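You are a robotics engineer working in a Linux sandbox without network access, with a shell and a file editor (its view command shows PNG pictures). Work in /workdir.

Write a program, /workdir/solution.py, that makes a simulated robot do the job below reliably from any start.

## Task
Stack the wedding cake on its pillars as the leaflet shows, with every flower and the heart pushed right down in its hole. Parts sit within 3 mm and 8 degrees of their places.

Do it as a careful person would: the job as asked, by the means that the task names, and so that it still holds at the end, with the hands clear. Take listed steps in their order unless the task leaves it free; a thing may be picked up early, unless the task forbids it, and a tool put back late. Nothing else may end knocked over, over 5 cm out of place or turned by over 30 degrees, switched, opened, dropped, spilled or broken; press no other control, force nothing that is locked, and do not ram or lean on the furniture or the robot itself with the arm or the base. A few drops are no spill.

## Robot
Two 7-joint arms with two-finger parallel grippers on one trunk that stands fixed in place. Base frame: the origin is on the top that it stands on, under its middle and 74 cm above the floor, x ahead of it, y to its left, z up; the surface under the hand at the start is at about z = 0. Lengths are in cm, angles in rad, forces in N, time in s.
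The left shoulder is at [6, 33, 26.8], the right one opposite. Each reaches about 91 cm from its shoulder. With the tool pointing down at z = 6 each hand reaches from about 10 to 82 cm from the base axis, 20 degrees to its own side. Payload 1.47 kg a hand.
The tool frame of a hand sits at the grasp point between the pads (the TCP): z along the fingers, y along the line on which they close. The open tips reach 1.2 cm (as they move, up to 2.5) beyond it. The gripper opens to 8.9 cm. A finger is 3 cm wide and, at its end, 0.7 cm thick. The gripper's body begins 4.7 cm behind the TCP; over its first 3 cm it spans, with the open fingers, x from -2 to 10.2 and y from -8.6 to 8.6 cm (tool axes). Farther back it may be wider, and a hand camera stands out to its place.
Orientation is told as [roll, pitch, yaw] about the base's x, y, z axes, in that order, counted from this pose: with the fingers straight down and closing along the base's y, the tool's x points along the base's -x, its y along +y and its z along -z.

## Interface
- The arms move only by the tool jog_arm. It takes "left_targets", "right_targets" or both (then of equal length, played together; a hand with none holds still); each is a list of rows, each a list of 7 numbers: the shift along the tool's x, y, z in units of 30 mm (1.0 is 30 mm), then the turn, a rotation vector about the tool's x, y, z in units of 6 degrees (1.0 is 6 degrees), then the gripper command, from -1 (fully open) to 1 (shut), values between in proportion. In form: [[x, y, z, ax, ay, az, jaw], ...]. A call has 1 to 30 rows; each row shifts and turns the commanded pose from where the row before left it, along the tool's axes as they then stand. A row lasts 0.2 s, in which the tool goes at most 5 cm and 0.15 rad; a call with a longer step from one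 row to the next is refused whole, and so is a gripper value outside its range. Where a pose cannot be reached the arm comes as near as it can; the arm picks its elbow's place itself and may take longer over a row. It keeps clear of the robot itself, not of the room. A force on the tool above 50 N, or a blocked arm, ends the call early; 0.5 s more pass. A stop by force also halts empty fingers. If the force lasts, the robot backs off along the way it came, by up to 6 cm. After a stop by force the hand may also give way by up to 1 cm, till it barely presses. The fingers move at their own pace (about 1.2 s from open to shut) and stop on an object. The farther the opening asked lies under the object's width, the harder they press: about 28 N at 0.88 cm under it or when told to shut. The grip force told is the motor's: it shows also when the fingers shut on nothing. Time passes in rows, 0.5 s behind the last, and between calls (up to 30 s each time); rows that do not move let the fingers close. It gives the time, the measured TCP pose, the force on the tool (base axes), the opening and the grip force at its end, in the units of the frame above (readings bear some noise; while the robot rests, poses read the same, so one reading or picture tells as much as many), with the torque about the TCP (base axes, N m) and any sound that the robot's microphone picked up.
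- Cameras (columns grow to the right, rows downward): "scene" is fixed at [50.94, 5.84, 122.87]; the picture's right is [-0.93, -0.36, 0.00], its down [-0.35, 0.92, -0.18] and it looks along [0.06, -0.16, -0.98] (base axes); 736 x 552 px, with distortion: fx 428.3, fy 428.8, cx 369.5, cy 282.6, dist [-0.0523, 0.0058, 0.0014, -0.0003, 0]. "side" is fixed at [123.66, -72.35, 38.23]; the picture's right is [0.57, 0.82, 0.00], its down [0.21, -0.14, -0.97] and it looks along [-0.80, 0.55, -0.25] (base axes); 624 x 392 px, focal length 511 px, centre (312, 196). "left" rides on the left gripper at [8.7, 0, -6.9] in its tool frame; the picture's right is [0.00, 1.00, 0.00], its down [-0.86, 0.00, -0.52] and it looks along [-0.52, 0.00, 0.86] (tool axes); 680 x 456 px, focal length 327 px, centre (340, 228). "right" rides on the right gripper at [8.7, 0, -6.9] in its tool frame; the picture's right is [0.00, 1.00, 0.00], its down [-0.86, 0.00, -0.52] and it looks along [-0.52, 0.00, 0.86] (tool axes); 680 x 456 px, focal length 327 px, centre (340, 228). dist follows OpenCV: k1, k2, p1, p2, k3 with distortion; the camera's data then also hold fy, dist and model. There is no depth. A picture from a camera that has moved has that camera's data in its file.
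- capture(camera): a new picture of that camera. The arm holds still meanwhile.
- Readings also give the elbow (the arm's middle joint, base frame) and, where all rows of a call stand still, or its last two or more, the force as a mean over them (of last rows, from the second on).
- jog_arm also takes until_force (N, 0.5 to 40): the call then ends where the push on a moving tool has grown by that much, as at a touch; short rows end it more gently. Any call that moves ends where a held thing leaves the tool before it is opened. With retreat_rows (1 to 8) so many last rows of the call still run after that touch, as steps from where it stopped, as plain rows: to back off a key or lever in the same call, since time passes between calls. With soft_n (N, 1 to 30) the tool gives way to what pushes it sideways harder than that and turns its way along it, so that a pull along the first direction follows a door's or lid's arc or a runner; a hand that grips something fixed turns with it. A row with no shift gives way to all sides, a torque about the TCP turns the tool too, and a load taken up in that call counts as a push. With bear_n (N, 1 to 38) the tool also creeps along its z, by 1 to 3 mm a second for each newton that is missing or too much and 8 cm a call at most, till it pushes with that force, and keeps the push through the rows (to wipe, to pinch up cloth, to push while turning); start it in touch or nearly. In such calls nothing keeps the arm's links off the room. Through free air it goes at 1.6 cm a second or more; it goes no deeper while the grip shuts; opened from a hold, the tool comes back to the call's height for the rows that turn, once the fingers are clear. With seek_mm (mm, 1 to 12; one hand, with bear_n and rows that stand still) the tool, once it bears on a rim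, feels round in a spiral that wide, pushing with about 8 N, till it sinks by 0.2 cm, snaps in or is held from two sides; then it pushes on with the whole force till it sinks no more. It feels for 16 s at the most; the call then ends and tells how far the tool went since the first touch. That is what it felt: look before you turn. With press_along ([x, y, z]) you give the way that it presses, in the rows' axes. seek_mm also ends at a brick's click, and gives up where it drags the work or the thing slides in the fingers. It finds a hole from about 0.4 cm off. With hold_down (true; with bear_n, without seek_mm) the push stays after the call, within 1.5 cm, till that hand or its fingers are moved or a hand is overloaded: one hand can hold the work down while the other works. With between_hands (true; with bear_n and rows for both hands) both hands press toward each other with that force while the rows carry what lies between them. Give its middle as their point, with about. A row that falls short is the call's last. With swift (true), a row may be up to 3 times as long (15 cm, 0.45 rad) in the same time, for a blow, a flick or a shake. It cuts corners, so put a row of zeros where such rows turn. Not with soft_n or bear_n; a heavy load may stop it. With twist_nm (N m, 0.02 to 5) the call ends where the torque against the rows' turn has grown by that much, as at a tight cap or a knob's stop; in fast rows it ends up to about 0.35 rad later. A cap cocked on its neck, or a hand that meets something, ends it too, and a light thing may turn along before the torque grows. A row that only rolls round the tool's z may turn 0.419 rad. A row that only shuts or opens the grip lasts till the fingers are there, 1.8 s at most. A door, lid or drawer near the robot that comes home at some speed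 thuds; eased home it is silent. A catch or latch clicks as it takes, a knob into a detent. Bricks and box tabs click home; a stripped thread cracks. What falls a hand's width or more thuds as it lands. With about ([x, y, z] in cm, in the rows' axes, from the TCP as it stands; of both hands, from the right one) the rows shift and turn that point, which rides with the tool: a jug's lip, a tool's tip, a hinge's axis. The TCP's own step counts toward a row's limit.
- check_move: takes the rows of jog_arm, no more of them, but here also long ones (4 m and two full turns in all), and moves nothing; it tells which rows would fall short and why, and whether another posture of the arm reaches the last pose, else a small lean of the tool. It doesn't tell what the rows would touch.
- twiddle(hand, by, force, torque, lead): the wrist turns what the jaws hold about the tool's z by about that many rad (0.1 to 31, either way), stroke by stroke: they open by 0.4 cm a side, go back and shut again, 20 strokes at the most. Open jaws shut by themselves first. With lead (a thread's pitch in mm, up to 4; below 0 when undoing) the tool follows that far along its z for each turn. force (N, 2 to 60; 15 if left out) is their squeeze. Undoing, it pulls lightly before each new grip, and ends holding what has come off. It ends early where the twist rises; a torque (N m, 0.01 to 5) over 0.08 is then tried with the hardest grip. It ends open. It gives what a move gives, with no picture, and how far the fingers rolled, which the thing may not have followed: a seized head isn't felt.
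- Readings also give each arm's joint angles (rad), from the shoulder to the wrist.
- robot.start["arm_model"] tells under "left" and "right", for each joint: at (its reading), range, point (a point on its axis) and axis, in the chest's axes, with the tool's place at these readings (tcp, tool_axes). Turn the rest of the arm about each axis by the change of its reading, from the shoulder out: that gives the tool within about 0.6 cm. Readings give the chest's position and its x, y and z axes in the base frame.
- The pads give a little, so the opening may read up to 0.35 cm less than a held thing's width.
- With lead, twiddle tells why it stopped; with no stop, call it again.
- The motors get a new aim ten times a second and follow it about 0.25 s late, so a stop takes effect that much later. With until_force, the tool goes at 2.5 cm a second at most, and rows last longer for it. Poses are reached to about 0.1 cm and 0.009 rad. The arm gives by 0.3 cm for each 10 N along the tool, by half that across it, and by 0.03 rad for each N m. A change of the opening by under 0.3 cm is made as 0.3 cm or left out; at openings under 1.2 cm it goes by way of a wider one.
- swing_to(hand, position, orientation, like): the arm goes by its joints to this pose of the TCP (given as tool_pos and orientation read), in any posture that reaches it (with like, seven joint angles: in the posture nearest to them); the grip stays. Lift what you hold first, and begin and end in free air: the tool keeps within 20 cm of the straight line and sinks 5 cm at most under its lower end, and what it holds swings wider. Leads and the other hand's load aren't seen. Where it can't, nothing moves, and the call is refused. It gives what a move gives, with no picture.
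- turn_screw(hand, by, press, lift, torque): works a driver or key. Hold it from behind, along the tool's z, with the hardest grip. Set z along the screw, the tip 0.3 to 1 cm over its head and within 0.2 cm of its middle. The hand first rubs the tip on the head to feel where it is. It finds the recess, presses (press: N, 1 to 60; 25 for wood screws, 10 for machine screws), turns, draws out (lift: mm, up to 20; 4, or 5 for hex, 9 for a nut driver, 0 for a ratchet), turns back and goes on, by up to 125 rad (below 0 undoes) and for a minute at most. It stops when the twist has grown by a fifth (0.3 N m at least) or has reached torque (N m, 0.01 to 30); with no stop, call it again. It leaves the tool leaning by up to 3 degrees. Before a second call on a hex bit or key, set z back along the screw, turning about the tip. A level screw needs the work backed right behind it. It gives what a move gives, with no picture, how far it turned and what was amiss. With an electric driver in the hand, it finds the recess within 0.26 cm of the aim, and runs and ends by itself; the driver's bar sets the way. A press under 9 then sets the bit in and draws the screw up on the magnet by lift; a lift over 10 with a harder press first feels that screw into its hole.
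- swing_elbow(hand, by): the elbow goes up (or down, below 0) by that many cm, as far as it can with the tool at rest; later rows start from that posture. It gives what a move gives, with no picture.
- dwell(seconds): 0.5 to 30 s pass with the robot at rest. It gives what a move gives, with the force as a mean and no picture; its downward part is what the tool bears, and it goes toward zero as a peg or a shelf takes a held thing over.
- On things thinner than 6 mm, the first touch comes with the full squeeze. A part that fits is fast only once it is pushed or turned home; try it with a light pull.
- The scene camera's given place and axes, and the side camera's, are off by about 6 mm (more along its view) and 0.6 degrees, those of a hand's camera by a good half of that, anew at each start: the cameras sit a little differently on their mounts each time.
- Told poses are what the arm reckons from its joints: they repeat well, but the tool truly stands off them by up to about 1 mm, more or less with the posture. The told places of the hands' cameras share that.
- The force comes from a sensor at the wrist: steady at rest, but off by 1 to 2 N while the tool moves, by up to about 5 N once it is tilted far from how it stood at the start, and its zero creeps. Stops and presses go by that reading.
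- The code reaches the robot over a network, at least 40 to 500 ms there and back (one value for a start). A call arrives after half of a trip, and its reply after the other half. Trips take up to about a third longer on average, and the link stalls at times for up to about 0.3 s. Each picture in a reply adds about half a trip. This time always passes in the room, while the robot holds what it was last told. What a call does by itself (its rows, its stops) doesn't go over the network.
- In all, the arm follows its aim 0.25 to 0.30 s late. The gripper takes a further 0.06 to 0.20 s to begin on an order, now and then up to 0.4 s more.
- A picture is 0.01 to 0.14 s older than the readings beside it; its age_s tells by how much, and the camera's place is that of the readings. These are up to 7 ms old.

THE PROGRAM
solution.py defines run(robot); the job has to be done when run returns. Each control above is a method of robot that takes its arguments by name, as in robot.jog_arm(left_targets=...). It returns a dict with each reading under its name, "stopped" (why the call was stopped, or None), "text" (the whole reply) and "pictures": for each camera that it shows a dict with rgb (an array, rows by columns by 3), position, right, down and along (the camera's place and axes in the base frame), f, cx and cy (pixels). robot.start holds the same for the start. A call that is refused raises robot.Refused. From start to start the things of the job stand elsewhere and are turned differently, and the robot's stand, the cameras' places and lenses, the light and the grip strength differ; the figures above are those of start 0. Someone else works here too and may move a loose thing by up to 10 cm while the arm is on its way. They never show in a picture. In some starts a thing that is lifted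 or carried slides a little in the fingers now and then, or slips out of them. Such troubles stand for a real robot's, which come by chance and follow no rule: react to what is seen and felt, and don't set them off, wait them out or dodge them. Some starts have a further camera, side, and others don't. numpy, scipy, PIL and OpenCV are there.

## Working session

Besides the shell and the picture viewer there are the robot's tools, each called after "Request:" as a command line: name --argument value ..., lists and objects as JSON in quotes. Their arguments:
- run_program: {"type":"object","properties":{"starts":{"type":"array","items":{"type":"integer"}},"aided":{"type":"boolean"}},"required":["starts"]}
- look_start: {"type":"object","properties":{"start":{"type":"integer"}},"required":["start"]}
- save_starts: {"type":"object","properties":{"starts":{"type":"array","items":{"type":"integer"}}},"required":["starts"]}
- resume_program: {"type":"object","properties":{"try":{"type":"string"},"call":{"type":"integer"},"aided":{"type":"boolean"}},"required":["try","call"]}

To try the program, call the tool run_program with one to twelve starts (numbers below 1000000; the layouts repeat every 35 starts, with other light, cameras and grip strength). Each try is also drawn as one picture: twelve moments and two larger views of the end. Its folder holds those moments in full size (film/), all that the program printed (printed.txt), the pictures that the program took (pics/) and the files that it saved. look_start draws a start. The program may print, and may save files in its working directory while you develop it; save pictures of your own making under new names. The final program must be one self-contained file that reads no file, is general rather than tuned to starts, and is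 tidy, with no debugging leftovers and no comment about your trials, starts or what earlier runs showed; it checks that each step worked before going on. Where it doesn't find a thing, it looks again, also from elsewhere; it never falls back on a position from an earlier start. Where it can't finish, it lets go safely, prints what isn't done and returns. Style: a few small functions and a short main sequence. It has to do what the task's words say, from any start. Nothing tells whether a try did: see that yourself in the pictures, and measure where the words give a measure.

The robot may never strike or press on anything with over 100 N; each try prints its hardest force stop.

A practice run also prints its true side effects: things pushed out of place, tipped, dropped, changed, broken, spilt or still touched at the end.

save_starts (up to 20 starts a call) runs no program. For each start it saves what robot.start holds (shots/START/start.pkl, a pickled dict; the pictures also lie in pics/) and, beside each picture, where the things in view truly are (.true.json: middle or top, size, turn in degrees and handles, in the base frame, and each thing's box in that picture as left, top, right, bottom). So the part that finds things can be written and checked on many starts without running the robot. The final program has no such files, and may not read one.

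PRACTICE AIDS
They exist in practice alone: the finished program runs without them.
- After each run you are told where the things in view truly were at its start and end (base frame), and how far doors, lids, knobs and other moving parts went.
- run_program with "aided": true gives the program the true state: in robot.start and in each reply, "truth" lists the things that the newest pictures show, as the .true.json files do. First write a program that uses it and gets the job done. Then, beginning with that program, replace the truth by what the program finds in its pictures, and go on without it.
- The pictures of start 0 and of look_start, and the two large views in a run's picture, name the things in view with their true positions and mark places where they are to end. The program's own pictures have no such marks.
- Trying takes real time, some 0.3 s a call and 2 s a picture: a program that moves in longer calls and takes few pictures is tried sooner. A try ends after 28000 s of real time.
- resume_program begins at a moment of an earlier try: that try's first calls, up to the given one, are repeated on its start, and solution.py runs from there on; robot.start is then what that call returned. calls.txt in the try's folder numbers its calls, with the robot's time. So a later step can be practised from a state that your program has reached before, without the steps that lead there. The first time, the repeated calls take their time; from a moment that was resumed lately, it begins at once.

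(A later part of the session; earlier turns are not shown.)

```bash
cd /workdir && wc -l src/*.py && cat src/c_see.py
```

```text
  184 src/a_kit.py
  323 src/b_arm.py
  376 src/c_see.py
  132 src/d_world.py
  366 src/e_parts.py
  207 src/f_tiers.py
   44 src/g_run.py
   60 src/z_dev.py
 1692 total
# ---------------------------------------------------------------- pictures

SOCKET = 0.5    # radius of the socket in a pillar's cap


def closed(image, size):
    """The image with its dark gaps of up to this size filled in."""
    return cv2.morphologyEx(image, cv2.MORPH_CLOSE, np.ones((size, size)))


def ellipses(mask):
    """The middles, and the longer and shorter radii, of the roundish patches in a mask."""
    for outline in cv2.findContours(np.uint8(mask), cv2.RETR_LIST, cv2.CHAIN_APPROX_NONE)[0]:
        moments, area = cv2.moments(outline), -cv2.contourArea(outline, True)
        if area > 2:
            spread = np.linalg.eigvalsh([[moments["mu20"], moments["mu11"]], [moments["mu11"], moments["mu02"]]])
            radii = 2 * np.sqrt(spread[::-1].clip(0) / area)
            if area > 0.8 * np.pi * radii.prod():
                yield moments["m10"] / area, moments["m01"] / area, *(radii + 0.5)


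class View:
    """A picture with its camera; `mount` corrects the camera's told place and axes."""

    def __init__(self, camera, picture, mount):
        self.camera, self.picture, self.mount = camera, picture, mount
        self.focal = np.array([picture["f"], picture.get("fy", picture["f"])])
        self.centre = np.array([picture["cx"], picture["cy"]])
        self.dist = np.zeros(5) if picture.get("dist") is None else np.array(picture["dist"], float)
        self.rgb = cv2.GaussianBlur(np.asarray(picture["rgb"], np.float32), (0, 0), 0.7)
        self.grey = self.rgb.mean(2)
        self.shade = np.log(self.grey + 10)
        self.found = {}

    @property
    def frame(self):
        axes = np.array([self.picture[axis] for axis in ("right", "down", "along")]).T
        askew = Rotation.from_rotvec(self.mount[3:], degrees=True).as_matrix()
        return self.picture["position"] + axes @ self.mount[:3], axes @ askew

    def pixel(self, points):
        origin, axes = self.frame
        local = (points - origin) @ axes
        x, y = np.moveaxis(local[..., :2] / local[..., 2:].clip(0.1), -1, 0)
        k1, k2, p1, p2, k3 = self.dist
        r2 = x * x + y * y
        gain = 1 + r2 * (k1 + r2 * (k2 + r2 * k3))
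        bent = [x * gain + 2 * p1 * x * y + p2 * (r2 + 2 * x * x), y * gain + p1 * (r2 + 2 * y * y) + 2 * p2 * x * y]
        return np.stack(bent, -1) * self.focal + self.centre

    def rays(self, pixels):
        """Lines of sight, scaled to unit depth."""
        flat = ((pixels - self.centre) / self.focal).reshape(-1, 2)
        if len(flat):
            flat = cv2.undistortPoints(flat[:, None], np.eye(3), self.dist)[:, 0]
        return np.c_[flat, np.ones(len(flat))] @ self.frame[1].T

    def sample(self, image, points, outside=0.0):
        pixels = self.pixel(points)
        return map_coordinates(image, [pixels[..., 1], pixels[..., 0]], order=1, cval=outside)

    def shows(self, points):
        pixels = self.pixel(points)
        return ((pixels > 8) & (pixels < np.array(self.grey.shape[::-1]) - 8)).all(-1)

    @cached_property
    def tints(self):
        """How red and how blue each pixel is against green, without the picture's colour cast."""
        logs = np.log(self.rgb + 10)
        tints = logs[..., ::2] - logs[..., 1:2]
        plain = (np.abs(tints).max(2) < 0.2) & (self.grey > 60)
        return np.moveaxis(tints - np.median(tints[plain], 0), 2, 0)

    @cached_property
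    def greenness(self):
        return (-self.tints.max(0)).clip(0, 0.3)

    def mask(self, colour):
        red, blue = self.tints
        if colour in ("yellow", "gold"):
            return (red > 0.02) & (blue < -0.08) & ((red - blue) * np.sqrt(self.grey / 200) > 0.21)
        if colour == "red":
            return (red > 0.33) & (blue > -0.08) & (red > blue)
        return (blue > 0.14) & (red > 0.03) & (red < blue)

    def bloom(self, colour):
        """Petals of this colour, and calyxes and stems."""
        return np.uint8(self.mask(colour) | (self.greenness > 0.1))

    def blobs(self, colour):
        """Patches of a colour: their middles, and their longer and shorter radii, in pixels."""
        if colour not in self.found:
            if colour == "dark":
                masks = [self.grey < 0.72 * closed(self.grey, size) for size in (11, 25, 57)]
            else:
                masks = [closed(np.uint8(self.mask(colour)), 3)]
            self.found[colour] = np.reshape([blob for mask in masks for blob in ellipses(mask)], (-1, 4))
        return self.found[colour]

    def spots(self, colour, height, radius):
        """Where round patches of this colour and size lie, if they are at this height."""
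        blobs, origin = self.blobs(colour), self.frame[0]
        rays = self.rays(blobs[:, :2])
        depth = (height - origin[2]) / rays[:, 2]
        size = np.sqrt(blobs[:, 2] * blobs[:, 3]) * depth / self.focal[0] / radius
        return (origin + rays * depth[:, None])[(size > 0.6) & (size < 1.5) & (blobs[:, 2] < 2.2 * blobs[:, 3])]

    def spot_near(self, colour, point, radius, within):
        spots = self.spots(colour, point[2], radius)
        if len(spots) and norm(spots - point).min() < within:
            return spots[norm(spots - point).argmin()]

    def plain_round(self, point, radius):
        """Whether the level surface round a disc is plain, as it is round a hole."""
        around = self.sample(self.grey, point + (radius + 0.7) * heading(np.arange(0, 360, 30.0)))
        return around.min() > 0.75 * around.max()

    def hole_near(self, point, radius, within):
        """The exact middle of a hole, from its rim."""
        middle = self.spot_near("dark", point, radius, within)
        if middle is None:
            return None
        spokes, steps = heading(np.arange(0, 360, 10.0)), np.linspace(0.4, 1.7, 40) * radius
        for _ in range(2):
            profiles = self.sample(self.grey, middle + spokes[:, None] * steps[:, None])
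            rim = steps[np.gradient(profiles, axis=1).argmax(1)]
            fit = least_squares(lambda v: spokes[:, :2] @ v[:2] + v[2] - rim, [0, 0, radius], loss="cauchy", f_scale=0.02)
            middle = middle + [*fit.x[:2], 0]
        return middle if np.median(np.abs(fit.fun)) < 0.04 else None

    def darkness(self, point, radius, reach):
        """Shifts in pixels round a point, and for each how much darker a level disc there is than its rim."""
        shifts = np.transpose(grid(*[np.linspace(-reach, reach, 61)] * 2)) * self.focal / norm(point - self.frame[0])
        spokes = heading(np.arange(0, 360, 20.0))
        circles = [self.pixel(point + out * spokes) + shifts[:, None] for out in (0.6 * radius, radius + 0.25)]
        inside, outside = (map_coordinates(self.shade, circle.T[::-1], order=1, mode="nearest") for circle in circles)
        return shifts, np.percentile(outside, 25, axis=0) - inside.mean(0)

    def line_up(self, hole, radius):
        """Shifts the picture so that the hole near this point falls on it; tells whether there is one."""
        shifts, contrast = self.darkness(hole, radius, 0.8)
        if contrast.max() < 0.12:
            return False
        self.centre = self.centre + np.average(shifts, 0, (contrast - 0.85 * contrast.max()).clip(0))
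        return True

    def has_hole(self, point, radius):
        """Whether a bare hole is seen here; a shadow is not as dark."""
        return self.spot_near("dark", point, radius, 0.5) is not None and self.darkness(point, radius, 0.4)[1].max() > 0.3

    def has(self, part):
        """Whether the part is seen to be at this pose: a pillar by its outline or socket, others by their colour."""
        if part.kind in PILLARS and part.axis[2] > -0.8:
            tips = part.tip + np.outer([-0.2, 0, 0.2], np.cross(part.axis, UP))
            return rod_score(self, part.kind, tips, np.tile(part.axis, (3, 1))).max() > 0.1
        if part.kind in PILLARS:
            return self.darkness(part.along(0), SOCKET, 0.4)[1].max() > 0.15
        spokes = turn(unit(part.head - self.frame[0]), np.arange(0, 360, 30.0)) @ self.frame[1][:, 0]
        points = part.head + np.multiply.outer([0.2, 0.45, 0.7], spokes) * part.kind.width / 2
        return self.sample(np.float32(self.bloom(part.kind.colour)), points).mean() > 0.3

    def patches(self, colour, known):
        """Middles and radii, in pixels, of the heads of a colour, apart from the known round things."""
        labels = cv2.connectedComponents(closed(self.bloom(colour), 5))[1] * self.mask(colour)
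        large = [label for label in np.flatnonzero(np.bincount(labels.ravel()) > 12) if label]
        hulls = [cv2.moments(cv2.convexHull(cv2.findNonZero(np.uint8(labels == label)))) for label in large]
        area, column, row = np.reshape([[hull["m00"], hull["m10"], hull["m01"]] for hull in hulls if hull["m00"]], (-1, 3)).T
        found = np.c_[column / area, row / area, np.sqrt(area / np.pi)]
        for point, radius in known:
            found = found[norm(np.cross(unit(self.rays(found[:, :2])), point - self.frame[0])) > radius]
        return found


def crossings(first, second, first_pixels, second_pixels):
    """Where pairs of lines of sight come nearest, and by how much they miss each other."""
    a, b = unit(first.rays(first_pixels)), unit(second.rays(second_pixels))
    start, base, normal = first.frame[0], second.frame[0] - first.frame[0], np.cross(a, b)
    s, t = ((np.cross(base, ray) * normal).sum(1) / (norm(normal) ** 2).clip(1e-9) for ray in (b, a))
    near, far = start + s[:, None] * a, start + base + t[:, None] * b
    return (near + far) / 2, np.where((s > 5) & (t > 5) & (norm(normal) > 0.12), norm(near - far), np.inf)


def heads(first, second, kind, known=()):
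    """Places where both views show a patch of the colour and size of this kind's head."""
    pairs = np.reshape(list(product(first.patches(kind.colour, known), second.patches(kind.colour, known))), (-1, 2, 3))
    points, miss = crossings(first, second, pairs[:, 0, :2], pairs[:, 1, :2])
    scales = [(points - view.frame[0]) @ view.frame[1][:, 2] / view.focal[0] for view in (first, second)]
    sizes = pairs[:, :, 2].T * scales / (kind.width / 2)
    return points[(miss < 0.9) & (sizes.min(0) > 0.4) & (sizes.max(0) < 1.4) & (points[:, 2] > -1)]


def flower_at(head, kind, views):
    """The pose of the flower whose head is about here. One that shows no stem can only be standing on it."""
    rise, stem = np.linspace(-1, 1, 1500), kind.length - kind.head
    axes = heading(137.5 * np.arange(len(rise))) * np.sqrt(1 - rise ** 2)[:, None] + np.outer(rise, UP)
    stems = head + axes[:, None] * np.linspace(kind.head + 0.8, stem, 8)[:, None]
    green = sum(np.sqrt(view.sample(cv2.dilate(view.greenness, np.ones((3, 3))), stems).mean(1)) for view in views)
    green *= stems[:, -1, 2] > -0.5
    best = green.argmax()
    log("  stem", kind.name, head.round(2), axes[best].round(2), green[best].round(2))
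    if abs(head[2] - stem) < 0.6 and (green[best] < 1 or axes[best, 2] < -0.9):
        return Part(kind, head * [1, 1, 0], -UP, X)
    if green[best] < 0.7:
        return None
    part = refit(Part(kind, stems[best, -1], axes[best], X), views, 0.8)
    if part.axis[2] > 0.97:
        return Part(kind, np.array([*part.along(2.5)[:2], max(part.tip[2], kind.length)]), UP, X)
    return part


def textured_points(first, second):
    """Points on printed or patterned things that both views show."""
    sift = cv2.SIFT_create(contrastThreshold=0.015)
    (here, looks), (there, others) = (sift.detectAndCompute(np.uint8(view.grey), None) for view in (first, second))
    if min(len(here), len(there)) < 2:
        return np.zeros((0, 3))
    pairs = [(*here[best.queryIdx].pt, *there[best.trainIdx].pt) for best, next_best in cv2.BFMatcher().knnMatch(looks, others, 2)
             if best.distance < 0.75 * next_best.distance]
    points, miss = crossings(first, second, *np.split(np.reshape(pairs, (-1, 4)), 2, 1))
    points = points[miss < 0.6]
    return points[cKDTree(points).query_ball_point(points, 5, return_length=True) > 3]


def marks(holder):
    """What may be seen of each slot: its hole, or its flower's head. Yields slot, colour, point, radius."""
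    for slot, (kind, _, _) in enumerate(holder.slots):
        yield slot, "dark", holder.hole(slot), kind.hole
        if kind in FLOWERS and slot in holder.filled:
            yield slot, kind.colour, holder.part(slot).head, kind.width / 2


def matches(holder, views):
    """Each mark with each spot that might be it: slot, weight, x, y of the mark, x, y of the spot. A head weighs more."""
    for view, (slot, colour, point, radius) in product(views, marks(holder)):
        for spot in view.spots(colour, point[2], radius):
            if norm(spot) < 110 and (colour != "dark" or view.plain_round(spot, radius)):
                yield slot, 1.1 if colour == "dark" else 1.5, *point[:2], *spot[:2]


def locate(holder, views, level, near=None):
    """Finds the pattern of a holder whose underside is at `level`; tells whether it did."""
    pairs = np.array(list(matches(replace(holder, base=level * UP, yaw=0.0), views)))
    if not len(pairs):
        return False
    (slots, weights), own, seen = pairs[:, :2].T, pairs[:, 2:4], pairs[:, 4:]
    period, votes = 120 if holder.plate else 360, []
    for yaw in range(0, period, 2):
        centres = seen - own @ turn(UP, yaw)[:2, :2].T
        tree, support = cKDTree(centres), np.zeros((len(pairs), len(holder.slots)))
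        close = tree.sparse_distance_matrix(tree, 0.7, output_type="ndarray")
        np.maximum.at(support, (close["i"], slots[close["j"]].astype(int)), weights[close["j"]] - close["v"] / 5)
        evidence = support.sum(1) * (near is None or norm(centres - near[:2]) < 13)
        votes.append((evidence.max(), yaw, norm(centres - centres[evidence.argmax()]) < 0.7))
    evidence, yaw, agree = max(votes, key=lambda vote: vote[0])
    if evidence < (4 if holder.plate else 9.5):
        return False
    own, seen = own[agree], seen[agree]
    fit = least_squares(lambda v: (own @ turn(UP, v[2])[:2, :2].T + v[:2] - seen).ravel(), [*seen.mean(0), yaw])
    holder.base = np.array([*fit.x[:2], level])
    holder.yaw += wrap(fit.x[2] - holder.yaw, period)
    return True


def refine(holders, views, mounts=()):
    """Fits the holders' poses, and the mounts given, to the marks in the views."""
    sightings = []
    for view, holder in product(views, holders):
        for index, (_, colour, point, radius) in enumerate(marks(holder)):
            distance = norm(point - view.frame[0])
            spot = view.hole_near(point, radius, 0.8) if colour == "dark" else view.spot_near(colour, point, radius, 0.8)
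            if spot is not None and distance < 60:
                blur = 0.3 if point[2] == holder.hole(0)[2] else 0.3 + 30 / distance
                sightings.append((view, holder, index, view.pixel(spot), blur))

    def misses(values):
        for holder, (x, y, yaw) in zip(holders, values[:3 * len(holders)].reshape(-1, 3)):
            holder.base, holder.yaw = np.array([x, y, holder.base[2]]), yaw
        for mount, value in zip(mounts, values[3 * len(holders):].reshape(-1, 6)):
            mount[:] = value
        points = {holder: [mark[2] for mark in marks(holder)] for holder in holders}
        seen = [(view.pixel(points[holder][index]) - pixel) / blur for view, holder, index, pixel, blur in sightings]
        return np.concatenate(seen + [mount / 0.35 for mount in mounts] + [(values - first) / 20])

    first = np.concatenate([[*holder.base[:2], holder.yaw] for holder in holders] + list(mounts))
    misses(least_squares(misses, first, loss="soft_l1", max_nfev=25).x)


def occupancy(holder, views):
    """The slots where the part alone is seen, and those where the bare hole alone is seen."""
    slots = range(len(holder.slots))
    taken = {slot for view, slot in product(views, slots) if view.has(holder.part(slot))}
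    bare = {slot for view, slot in product(views, slots) if view.has_hole(holder.hole(slot), holder.slots[slot][0].hole)}
    return taken - bare, bare - taken


def edge_score(view, kind, points, outward):
    """How clearly a part ends at these points: a flower by its green, others by any change of brightness or tint."""
    images = [view.greenness] if kind in FLOWERS else [view.shade, *view.tints]
    steps = np.stack([view.sample(image, points - outward) - view.sample(image, points + outward) for image in images], -1)
    return np.sqrt((steps[..., 0] if kind in FLOWERS else norm(steps)).clip(0, 0.5) + 0.01).mean(1)


def outline_score(view, kind, tips, axes):
    """How well the outline of the stem or shaft fits the picture, for each of many poses. No edge should lie within it."""
    taper = 2.2 * kind.shank
    bare = kind.sink - 0.5 if kind in FLOWERS else kind.length - 4
    up = np.r_[np.linspace(0.25, 1, 4) * taper, np.linspace(taper, bare, 9)[1:]][:, None]
    radii, blur = np.interp(up, [0, taper], [kind.tip, kind.shank]), 1.3 * norm(tips[0] - view.frame[0]) / view.focal[0]
    tips, axes = tips[:, None], axes[:, None]
    sight, middles = unit(tips - view.frame[0]), tips - up * axes
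    side = unit(np.cross(axes, sight))
    forward = np.cross(sight, side)
    one, other = (edge_score(view, kind, middles + radii * out, blur * out) for out in (side, -side))
    end = edge_score(view, kind, tips + kind.tip * np.abs((sight * axes).sum(2, keepdims=True)) * forward, blur * forward)
    score = np.sqrt(one * other) + 0.25 * end
    if kind not in FLOWERS:
        within = view.sample(view.shade, middles + np.multiply.outer(np.linspace(-1, 1, 6), (radii - 2 * blur).clip(0) * side))
        score -= 0.7 * np.sqrt(np.abs(np.diff(within, axis=0)).max(0).clip(0, 0.5) + 0.01).mean(1)
    return score


def refit(part, views, reach):
    """The pose near this one whose outline fits the views best; `reach` is how far it may be off."""
    kind, head, tip = part.kind, part.head, part.tip
    offsets = np.linspace(-1, 1, 25)
    at_head, at_tip = np.array(grid(offsets, offsets))[..., None]
    for scale in (reach, reach / 2, 0.2, 0.1):
        for view in views + [None] * (kind in FLOWERS):
            axis = unit(tip - head)
            if view:
                side = unit(np.cross(axis, tip - view.frame[0]))
                heads, tips = head + at_head * scale * side / 2, tip + at_tip * scale * side
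            else:
                heads, tips = [end + np.outer(offsets * min(scale, 1), axis) for end in (head, tip)]
            score = sum(outline_score(one, kind, tips, unit(tips - heads)) for one in ([view] if view else views))
            score -= (0.1 if kind in FLOWERS else 0.6) * norm(heads - part.head) + 0.02 * norm(tips - part.tip)
            head, tip = heads[score.argmax()], tips[score.argmax()]
    return Part(kind, tip, unit(tip - head), part.face)


def rod_score(view, kind, tips, axes):
    """How steadily the brightness steps across the sides and ends of a pillar or the heart's stem, for each of many poses."""
    up = np.linspace(0, kind.length - 4 * (kind is HEART), 24)[:, None]
    radii = np.interp(up, [0, 2.2 * kind.shank, kind.length - 1, kind.length], [kind.tip, kind.shank, kind.shank, kind.width / 2])
    side, ahead = unit(np.cross(axes, tips - view.frame[0]))[:, None], axes[:, None]
    middles = tips[:, None] - up * ahead
    edges = (middles + radii * side, side), (middles - radii * side, -side), (middles[:, :1], ahead), (middles[:, -1:], -ahead)
    steps = [view.sample(view.shade, points - 0.15 * out) - view.sample(view.shade, points + 0.15 * out) for points, out in edges]
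    one, other, tip, top = (np.abs((np.sign(step) * np.abs(step).clip(0, 0.2) ** 0.5).mean(1)) for step in steps)
    if kind is HEART:
        golden = view.sample(np.float32(view.mask(kind.colour)), tips - (kind.length - kind.head) * axes)
        return (np.sqrt(one * other) + 0.3 * tip) * golden
    return np.sqrt(one * other) + 0.3 * np.sqrt(tip * top)


def rod_on_table(kind, views, solids):
    """The likeliest pillar or heart on the open table with a side on a straight edge of the last view, and its score."""
    origin, lines = views[-1].frame[0], cv2.createLineSegmentDetector(quant=1.0).detect(np.uint8(views[-1].grey))[0]
    if lines is None:
        return None, 0
    rays = views[-1].rays(lines.reshape(-1, 2))
    ends = (origin + rays * (kind.shank - origin[2]) / rays[:, 2:]).reshape(-1, 2, 3)
    middles, spans = ends.mean(1), ends[:, 1] - ends[:, 0]
    in_sight = clearance(middles[:, None] + unit(origin - middles)[:, None] * np.arange(0, 30, 1.5)[:, None], 0, solids) > 1
    lines = np.flatnonzero(in_sight & (norm(spans) > 1.5) & (norm(spans) < kind.length) & (norm(middles) < 90))
    if not len(lines):
        return None, 0
    line, way, aside, along = np.array(grid(lines, (-1, 1), (-kind.shank, kind.shank), np.arange(0, kind.length, 0.2)))[..., None]
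    axes = unit(spans)[line[:, 0].astype(int)] * way
    tips = middles[line[:, 0].astype(int)] + axes * along + np.cross(axes, UP) * aside
    scores = np.sort([rod_score(view, kind, tips, axes) for view in views], 0)
    scores = np.sqrt(scores[-2] * np.median(scores, 0))
    log("  rod", kind.name, scores.max().round(2), tips[scores.argmax()].round(1), axes[scores.argmax()].round(2))
    return Part(kind, tips[scores.argmax()], axes[scores.argmax()], UP), scores.max()
```

```bash
cd /workdir && cat src/d_world.py && cat tmp/r7.py tmp/r8.py
```

```text
# ---------------------------------------------------------------- the table and what stands on it

TABLE = solid((0, 0), -9, -1, 200)
BACK_PANEL = solid((-23.5, -23.5), 0, 27, 0, (4, 90), 45)
TABLE_EDGE = solid((70, 70), 0, 1, 0, (52, 150), 45)
POLE = [solid((0, 0), 0, 7.5, 5.2), solid((-3, 0), 7, 10, 0, (10, 2.8)),
        *(solid((1.5 - z / 4, 0), z - 5, z + 5, 3) for z in range(15, 70, 10))]
LOOKOUTS = {"right": [(56, -20), (48, -5), (62, -34), (36, -18)], "left": [(29, 14), (42, 2), (26, 28), (22, 4)]}


class World:
    """The robot, and what is known of the things before it."""

    def __init__(self, robot):
        self.robot, self.state = robot, dict(robot.start)
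        self.left, self.right = Arm(self, "left"), Arm(self, "right")
        self.mounts = {camera: np.zeros(6) for camera in ("left", "right")}
        self.rack, self.tiers = new_kit()
        columns = [solid(arm.shoulder, 0, arm.shoulder[2] + 5, 5.5) for arm in (self.left, self.right)]
        self.fixed = [TABLE, BACK_PANEL, *POLE, *columns]
        self.unseen = [solid((0, 0), 0, TALLEST, 200)]
        self.loose = []

    def call(self, control, **arguments):
        try:
            reply = getattr(self.robot, control)(**arguments)
        except self.robot.Refused as refusal:
            raise Refusal(f"{control} was refused ({refusal})") from refusal
        self.state.update(reply)
        return reply

    def capture(self, camera):
        return View(camera, self.call("capture", camera=camera)["pictures"][camera], self.mounts[camera])

    def other(self, arm):
        return self.left if arm is self.right else self.right

    @property
    def holders(self):
        return [holder for holder in (self.rack, *self.tiers) if holder.base is not None]

    def missing(self, kind):
        """How many parts of a kind are in no hole."""
        placed = sum(holder.slots[slot][0] is kind for holder in self.holders for slot in holder.filled)
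        return max(len(self.rack.slots_for(kind)) - placed, 0)

    def known(self):
        """The heads and the holes that may be taken for a loose part: middles and radii."""
        return [(holder.part(slot).head, 2.3 if kind is HEART else 1) if slot in holder.filled else (holder.hole(slot), kind.hole)
                for holder in self.holders for slot, (kind, _, _) in enumerate(holder.slots)]

    def solids(self, without=None):
        return self.fixed + [piece for thing in self.holders + self.loose if thing is not without for piece in thing.solids()]

    def hides(self, hole, eyes):
        """Whether a flower, a pillar or anything else that is known covers a hole as seen from each eye."""
        return screened(hole, eyes, self.solids(), 1.5)


def look_down(arm, x, y, height=52):
    return arm.look(np.array([x, y, 0.0]), height, pitch=90)


def locate_holders(world):
    """Finds the rack and the tiers from high up; gives the views."""
    bottom, middle, top = world.tiers
    views, levels = [], {world.rack: 0, bottom: 0, middle: STAND_TOP, top: STAND_TOP}
    for right, left in zip(LOOKOUTS["right"], LOOKOUTS["left"]):
        views += [look_down(world.right, *right), look_down(world.left, *left)]
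        missing = [holder for holder in levels if not locate(holder, views, levels[holder])]
        if not missing:
            return views
    raise Trouble(f"the {missing[0].name} is not in sight")


def map_leaflet(world):
    """Finds the slanted leaflet by its print, and notes it as something to keep clear of."""
    views, points = [], np.zeros((0, 3))
    for count, (ahead, aside) in enumerate(((48, -12), (41, -4), (33, 3), (50, 0), (42, -18), (30, -8))):
        views.append(look_down(world.right, *world.right.shoulder[:2] + (ahead, aside), 58))
        points = np.concatenate([points] + [textured_points(view, views[-1]) for view in views[:-1]])
        points = points[(points[:, 2] > 5) & (clearance(points[:, None], 3, world.solids()) > 0)]
        if count >= 2 and len(points) >= 40:
            break
    if len(points) < 10:
        raise Trouble("the leaflet is not in sight")
    flat = np.c_[points[:, :2], np.ones(len(points))]
    fit = least_squares(lambda plane: flat @ plane - points[:, 2], np.linalg.lstsq(flat, points[:, 2])[0], loss="cauchy")
    points, slope, back = points[np.abs(fit.fun) < 2.5], norm(fit.x[:2]), unit(np.array([*fit.x[:2], 0]))
    along = np.cross(UP, back)
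    ends, top = np.array([(points @ along).min(), (points @ along).max()]), points[:, 2].max() + 2.5
    for height in np.arange(0, top, 3):
        middle = ends.mean() * along + ((height - fit.x[2]) / slope + 5) * back
        world.fixed.append(solid(middle, 0, min(height + 3, top), 1, (4.5, np.ptp(ends) / 2 + 2.5), bearing(back)))
    log("leaflet", len(views), len(points), "slope", slope.round(2), "width", np.ptp(ends).round(1), "top", top.round(1), bearing(back).round(), record=dict(points=points))


def survey(world):
    """Finds the things of the job, and from close views of them how the hand cameras sit."""
    rack, (bottom, middle, top) = world.rack, world.tiers
    for arm in (world.right, world.left):
        arm.lift()
    views = locate_holders(world)
    world.fixed += [solid(tier.base, 0, STAND_TOP, 0.8 * tier.radius) for tier in (middle, top)]
    map_leaflet(world)
    world.unseen.clear()
    for arm, sights in ((world.left, ((bottom, 0), (middle, 60), (middle, -60), (top, 0))),
                        (world.right, ((bottom, -70), (bottom, 70), (rack, 0)))):
        views += [arm.look(holder.base + holder.height * UP, 30 if holder is rack else 23, twist) for holder, twist in sights]
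    for _ in range(2):
        refine([rack, *world.tiers], views, [world.mounts["left"], world.mounts["right"]])
    rack.filled -= occupancy(rack, views[-1:])[1]
    top.front = 60 * round((rack.yaw - top.yaw) / 60)
    log("survey", [(*h.base[:2].round(2), round(h.yaw, 1)) for h in world.holders], set(range(16)) - rack.filled, record=dump(world))


def remeasure(world, holder, arm, twist=0):
    """Looks at a holder from above, and from elsewhere if need be; takes its pose anew and gives its occupancy."""
    if not arm.load:
        arm.fingers(FULL_GAP)
    views = []
    for distance, aside in ((24, 0), (30, 70), (42, -70)):
        views.append(arm.look(holder.base + holder.height * UP, distance + 6 * (holder is world.rack), twist + aside))
        taken, empty = occupancy(holder, views)
        if not empty and len(taken) >= len(holder.slots) - 1:
            return taken, empty
        if locate(holder, views, holder.base[2], holder.base):
            refine([holder], views)
            return occupancy(holder, views)
    raise Trouble(f"the {holder.name} is not in sight")


exec(open('/workdir/dev/offline.py').read())
def rackviews():
    for d in sorted(glob.glob('/workdir/runs/035_*')):
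        run=d.split('/')[-1];R=recs(run);n0,_,r=next(x for x in R if x[1][0]=='survey')
        rack,_=new_kit();rack.base,rack.yaw=r['holders'][0][:2]
        for n in [n0]+[x[0] for x in R if x[1][0]=='rackview']: yield run,n,rack,PV(run,n)
if __name__=='__main__':
    ims=[];lab=[]
    for run,n,rack,v in rackviews():
        p=rack.part(12);c=v.pixel(p.along(4));k=2;half=45;M=np.array([[k,0,k*(half-c[0])],[0,k,k*(half-c[1])]])
        im=cv2.warpAffine(np.ascontiguousarray(v.picture['rgb'][...,::-1]),M,(2*half*k,2*half*k),flags=cv2.INTER_CUBIC)
        for pt,col in((rack.hole(12),(0,0,255)),(p.head,(255,0,0))): cv2.circle(im,tuple(np.round(M@[*v.pixel(pt),1]).astype(int)),1,col,-1)
        ims.append(im);lab.append(f'{run[9:]} {"T" if v.has(p) else "-"}{"H" if v.has_hole(rack.hole(12),.35) else "-"}')
    montage(ims[:7]+ims[-7:]+ims[28:42],7,1,'/workdir/tmp/m.png',lab[:7]+lab[-7:]+lab[28:42]);print(lab)
exec(open('/workdir/tmp/r7.py').read().split("if __name__")[0])
def feats(v,p,hole):
    g=np.float32(v.mask('gold'))
    a,b=grid(np.linspace(0.2,2.6,7),np.linspace(-1.8,1.8,13))
    lobes=v.sample(g,p.along(a)+np.outer(b,np.cross(p.axis,p.face))).mean()
    axis=v.sample(g,p.along(np.linspace(1,6.8,20))).mean()
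    gd=cv2.dilate(g,np.ones((5,5)))
    axisd=v.sample(gd,p.along(np.linspace(.5,6.8,20))).mean()
    ring=v.sample(g,hole+0.55*heading(np.arange(0,360,20.))).mean()
    return lobes,axis,axisd,ring,v.darkness(hole,.35,.4)[1].max()
pos=[];neg=[];negd=[];bare=[];stats={}
for run,n,rack,v in rackviews():
    p=rack.part(12);pos.append((*feats(v,p,rack.hole(12)),))
    empty=set(range(16))-set(next(x for x in recs(run) if x[1][0]=='survey')[2]['holders'][0][3])-{12}
    for k in empty:
        q=replace(p,tip=p.tip+rack.hole(k)-rack.hole(12))
        if v.shows(rack.hole(k)): neg.append(feats(v,q,rack.hole(k)))
    for k in range(16):
        if k!=12 and k not in empty:
            key=(rack.slots[k][0].name,v.has(rack.part(k)),bool(v.has_hole(rack.hole(k),rack.slots[k][0].hole)));stats[key]=stats.get(key,0)+1
for d in sorted(glob.glob('/workdir/runs/035_*')):
    run=d.split('/')[-1];n0,_,r=next(x for x in recs(run) if x[1][0]=='survey');_,T=new_kit()
    for t,h in zip(T,r['holders'][1:]): t.base,t.yaw=h[:2]
    for n,t in zip(range(n0-6,n0),(T[0],T[1],T[1],T[2],T[0],T[0])):
        v=PV(run,n)
        for k in range(3+(t is T[2])): bare.append(feats(v,Part(HEART,t.hole(k)-2.4*UP,-UP,X),t.hole(k)))
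np.set_printoptions(suppress=True,linewidth=150)
print('lobes axis axis-dilated ring contrast')
for nme,A in(('heart',pos),('empty rack slot',neg),('bare cake hole',bare)): print(nme,len(A));print(np.percentile(A,[0,3,10,50,90,97,100],axis=0).round(2).T)
print(sorted(stats.items()))
```

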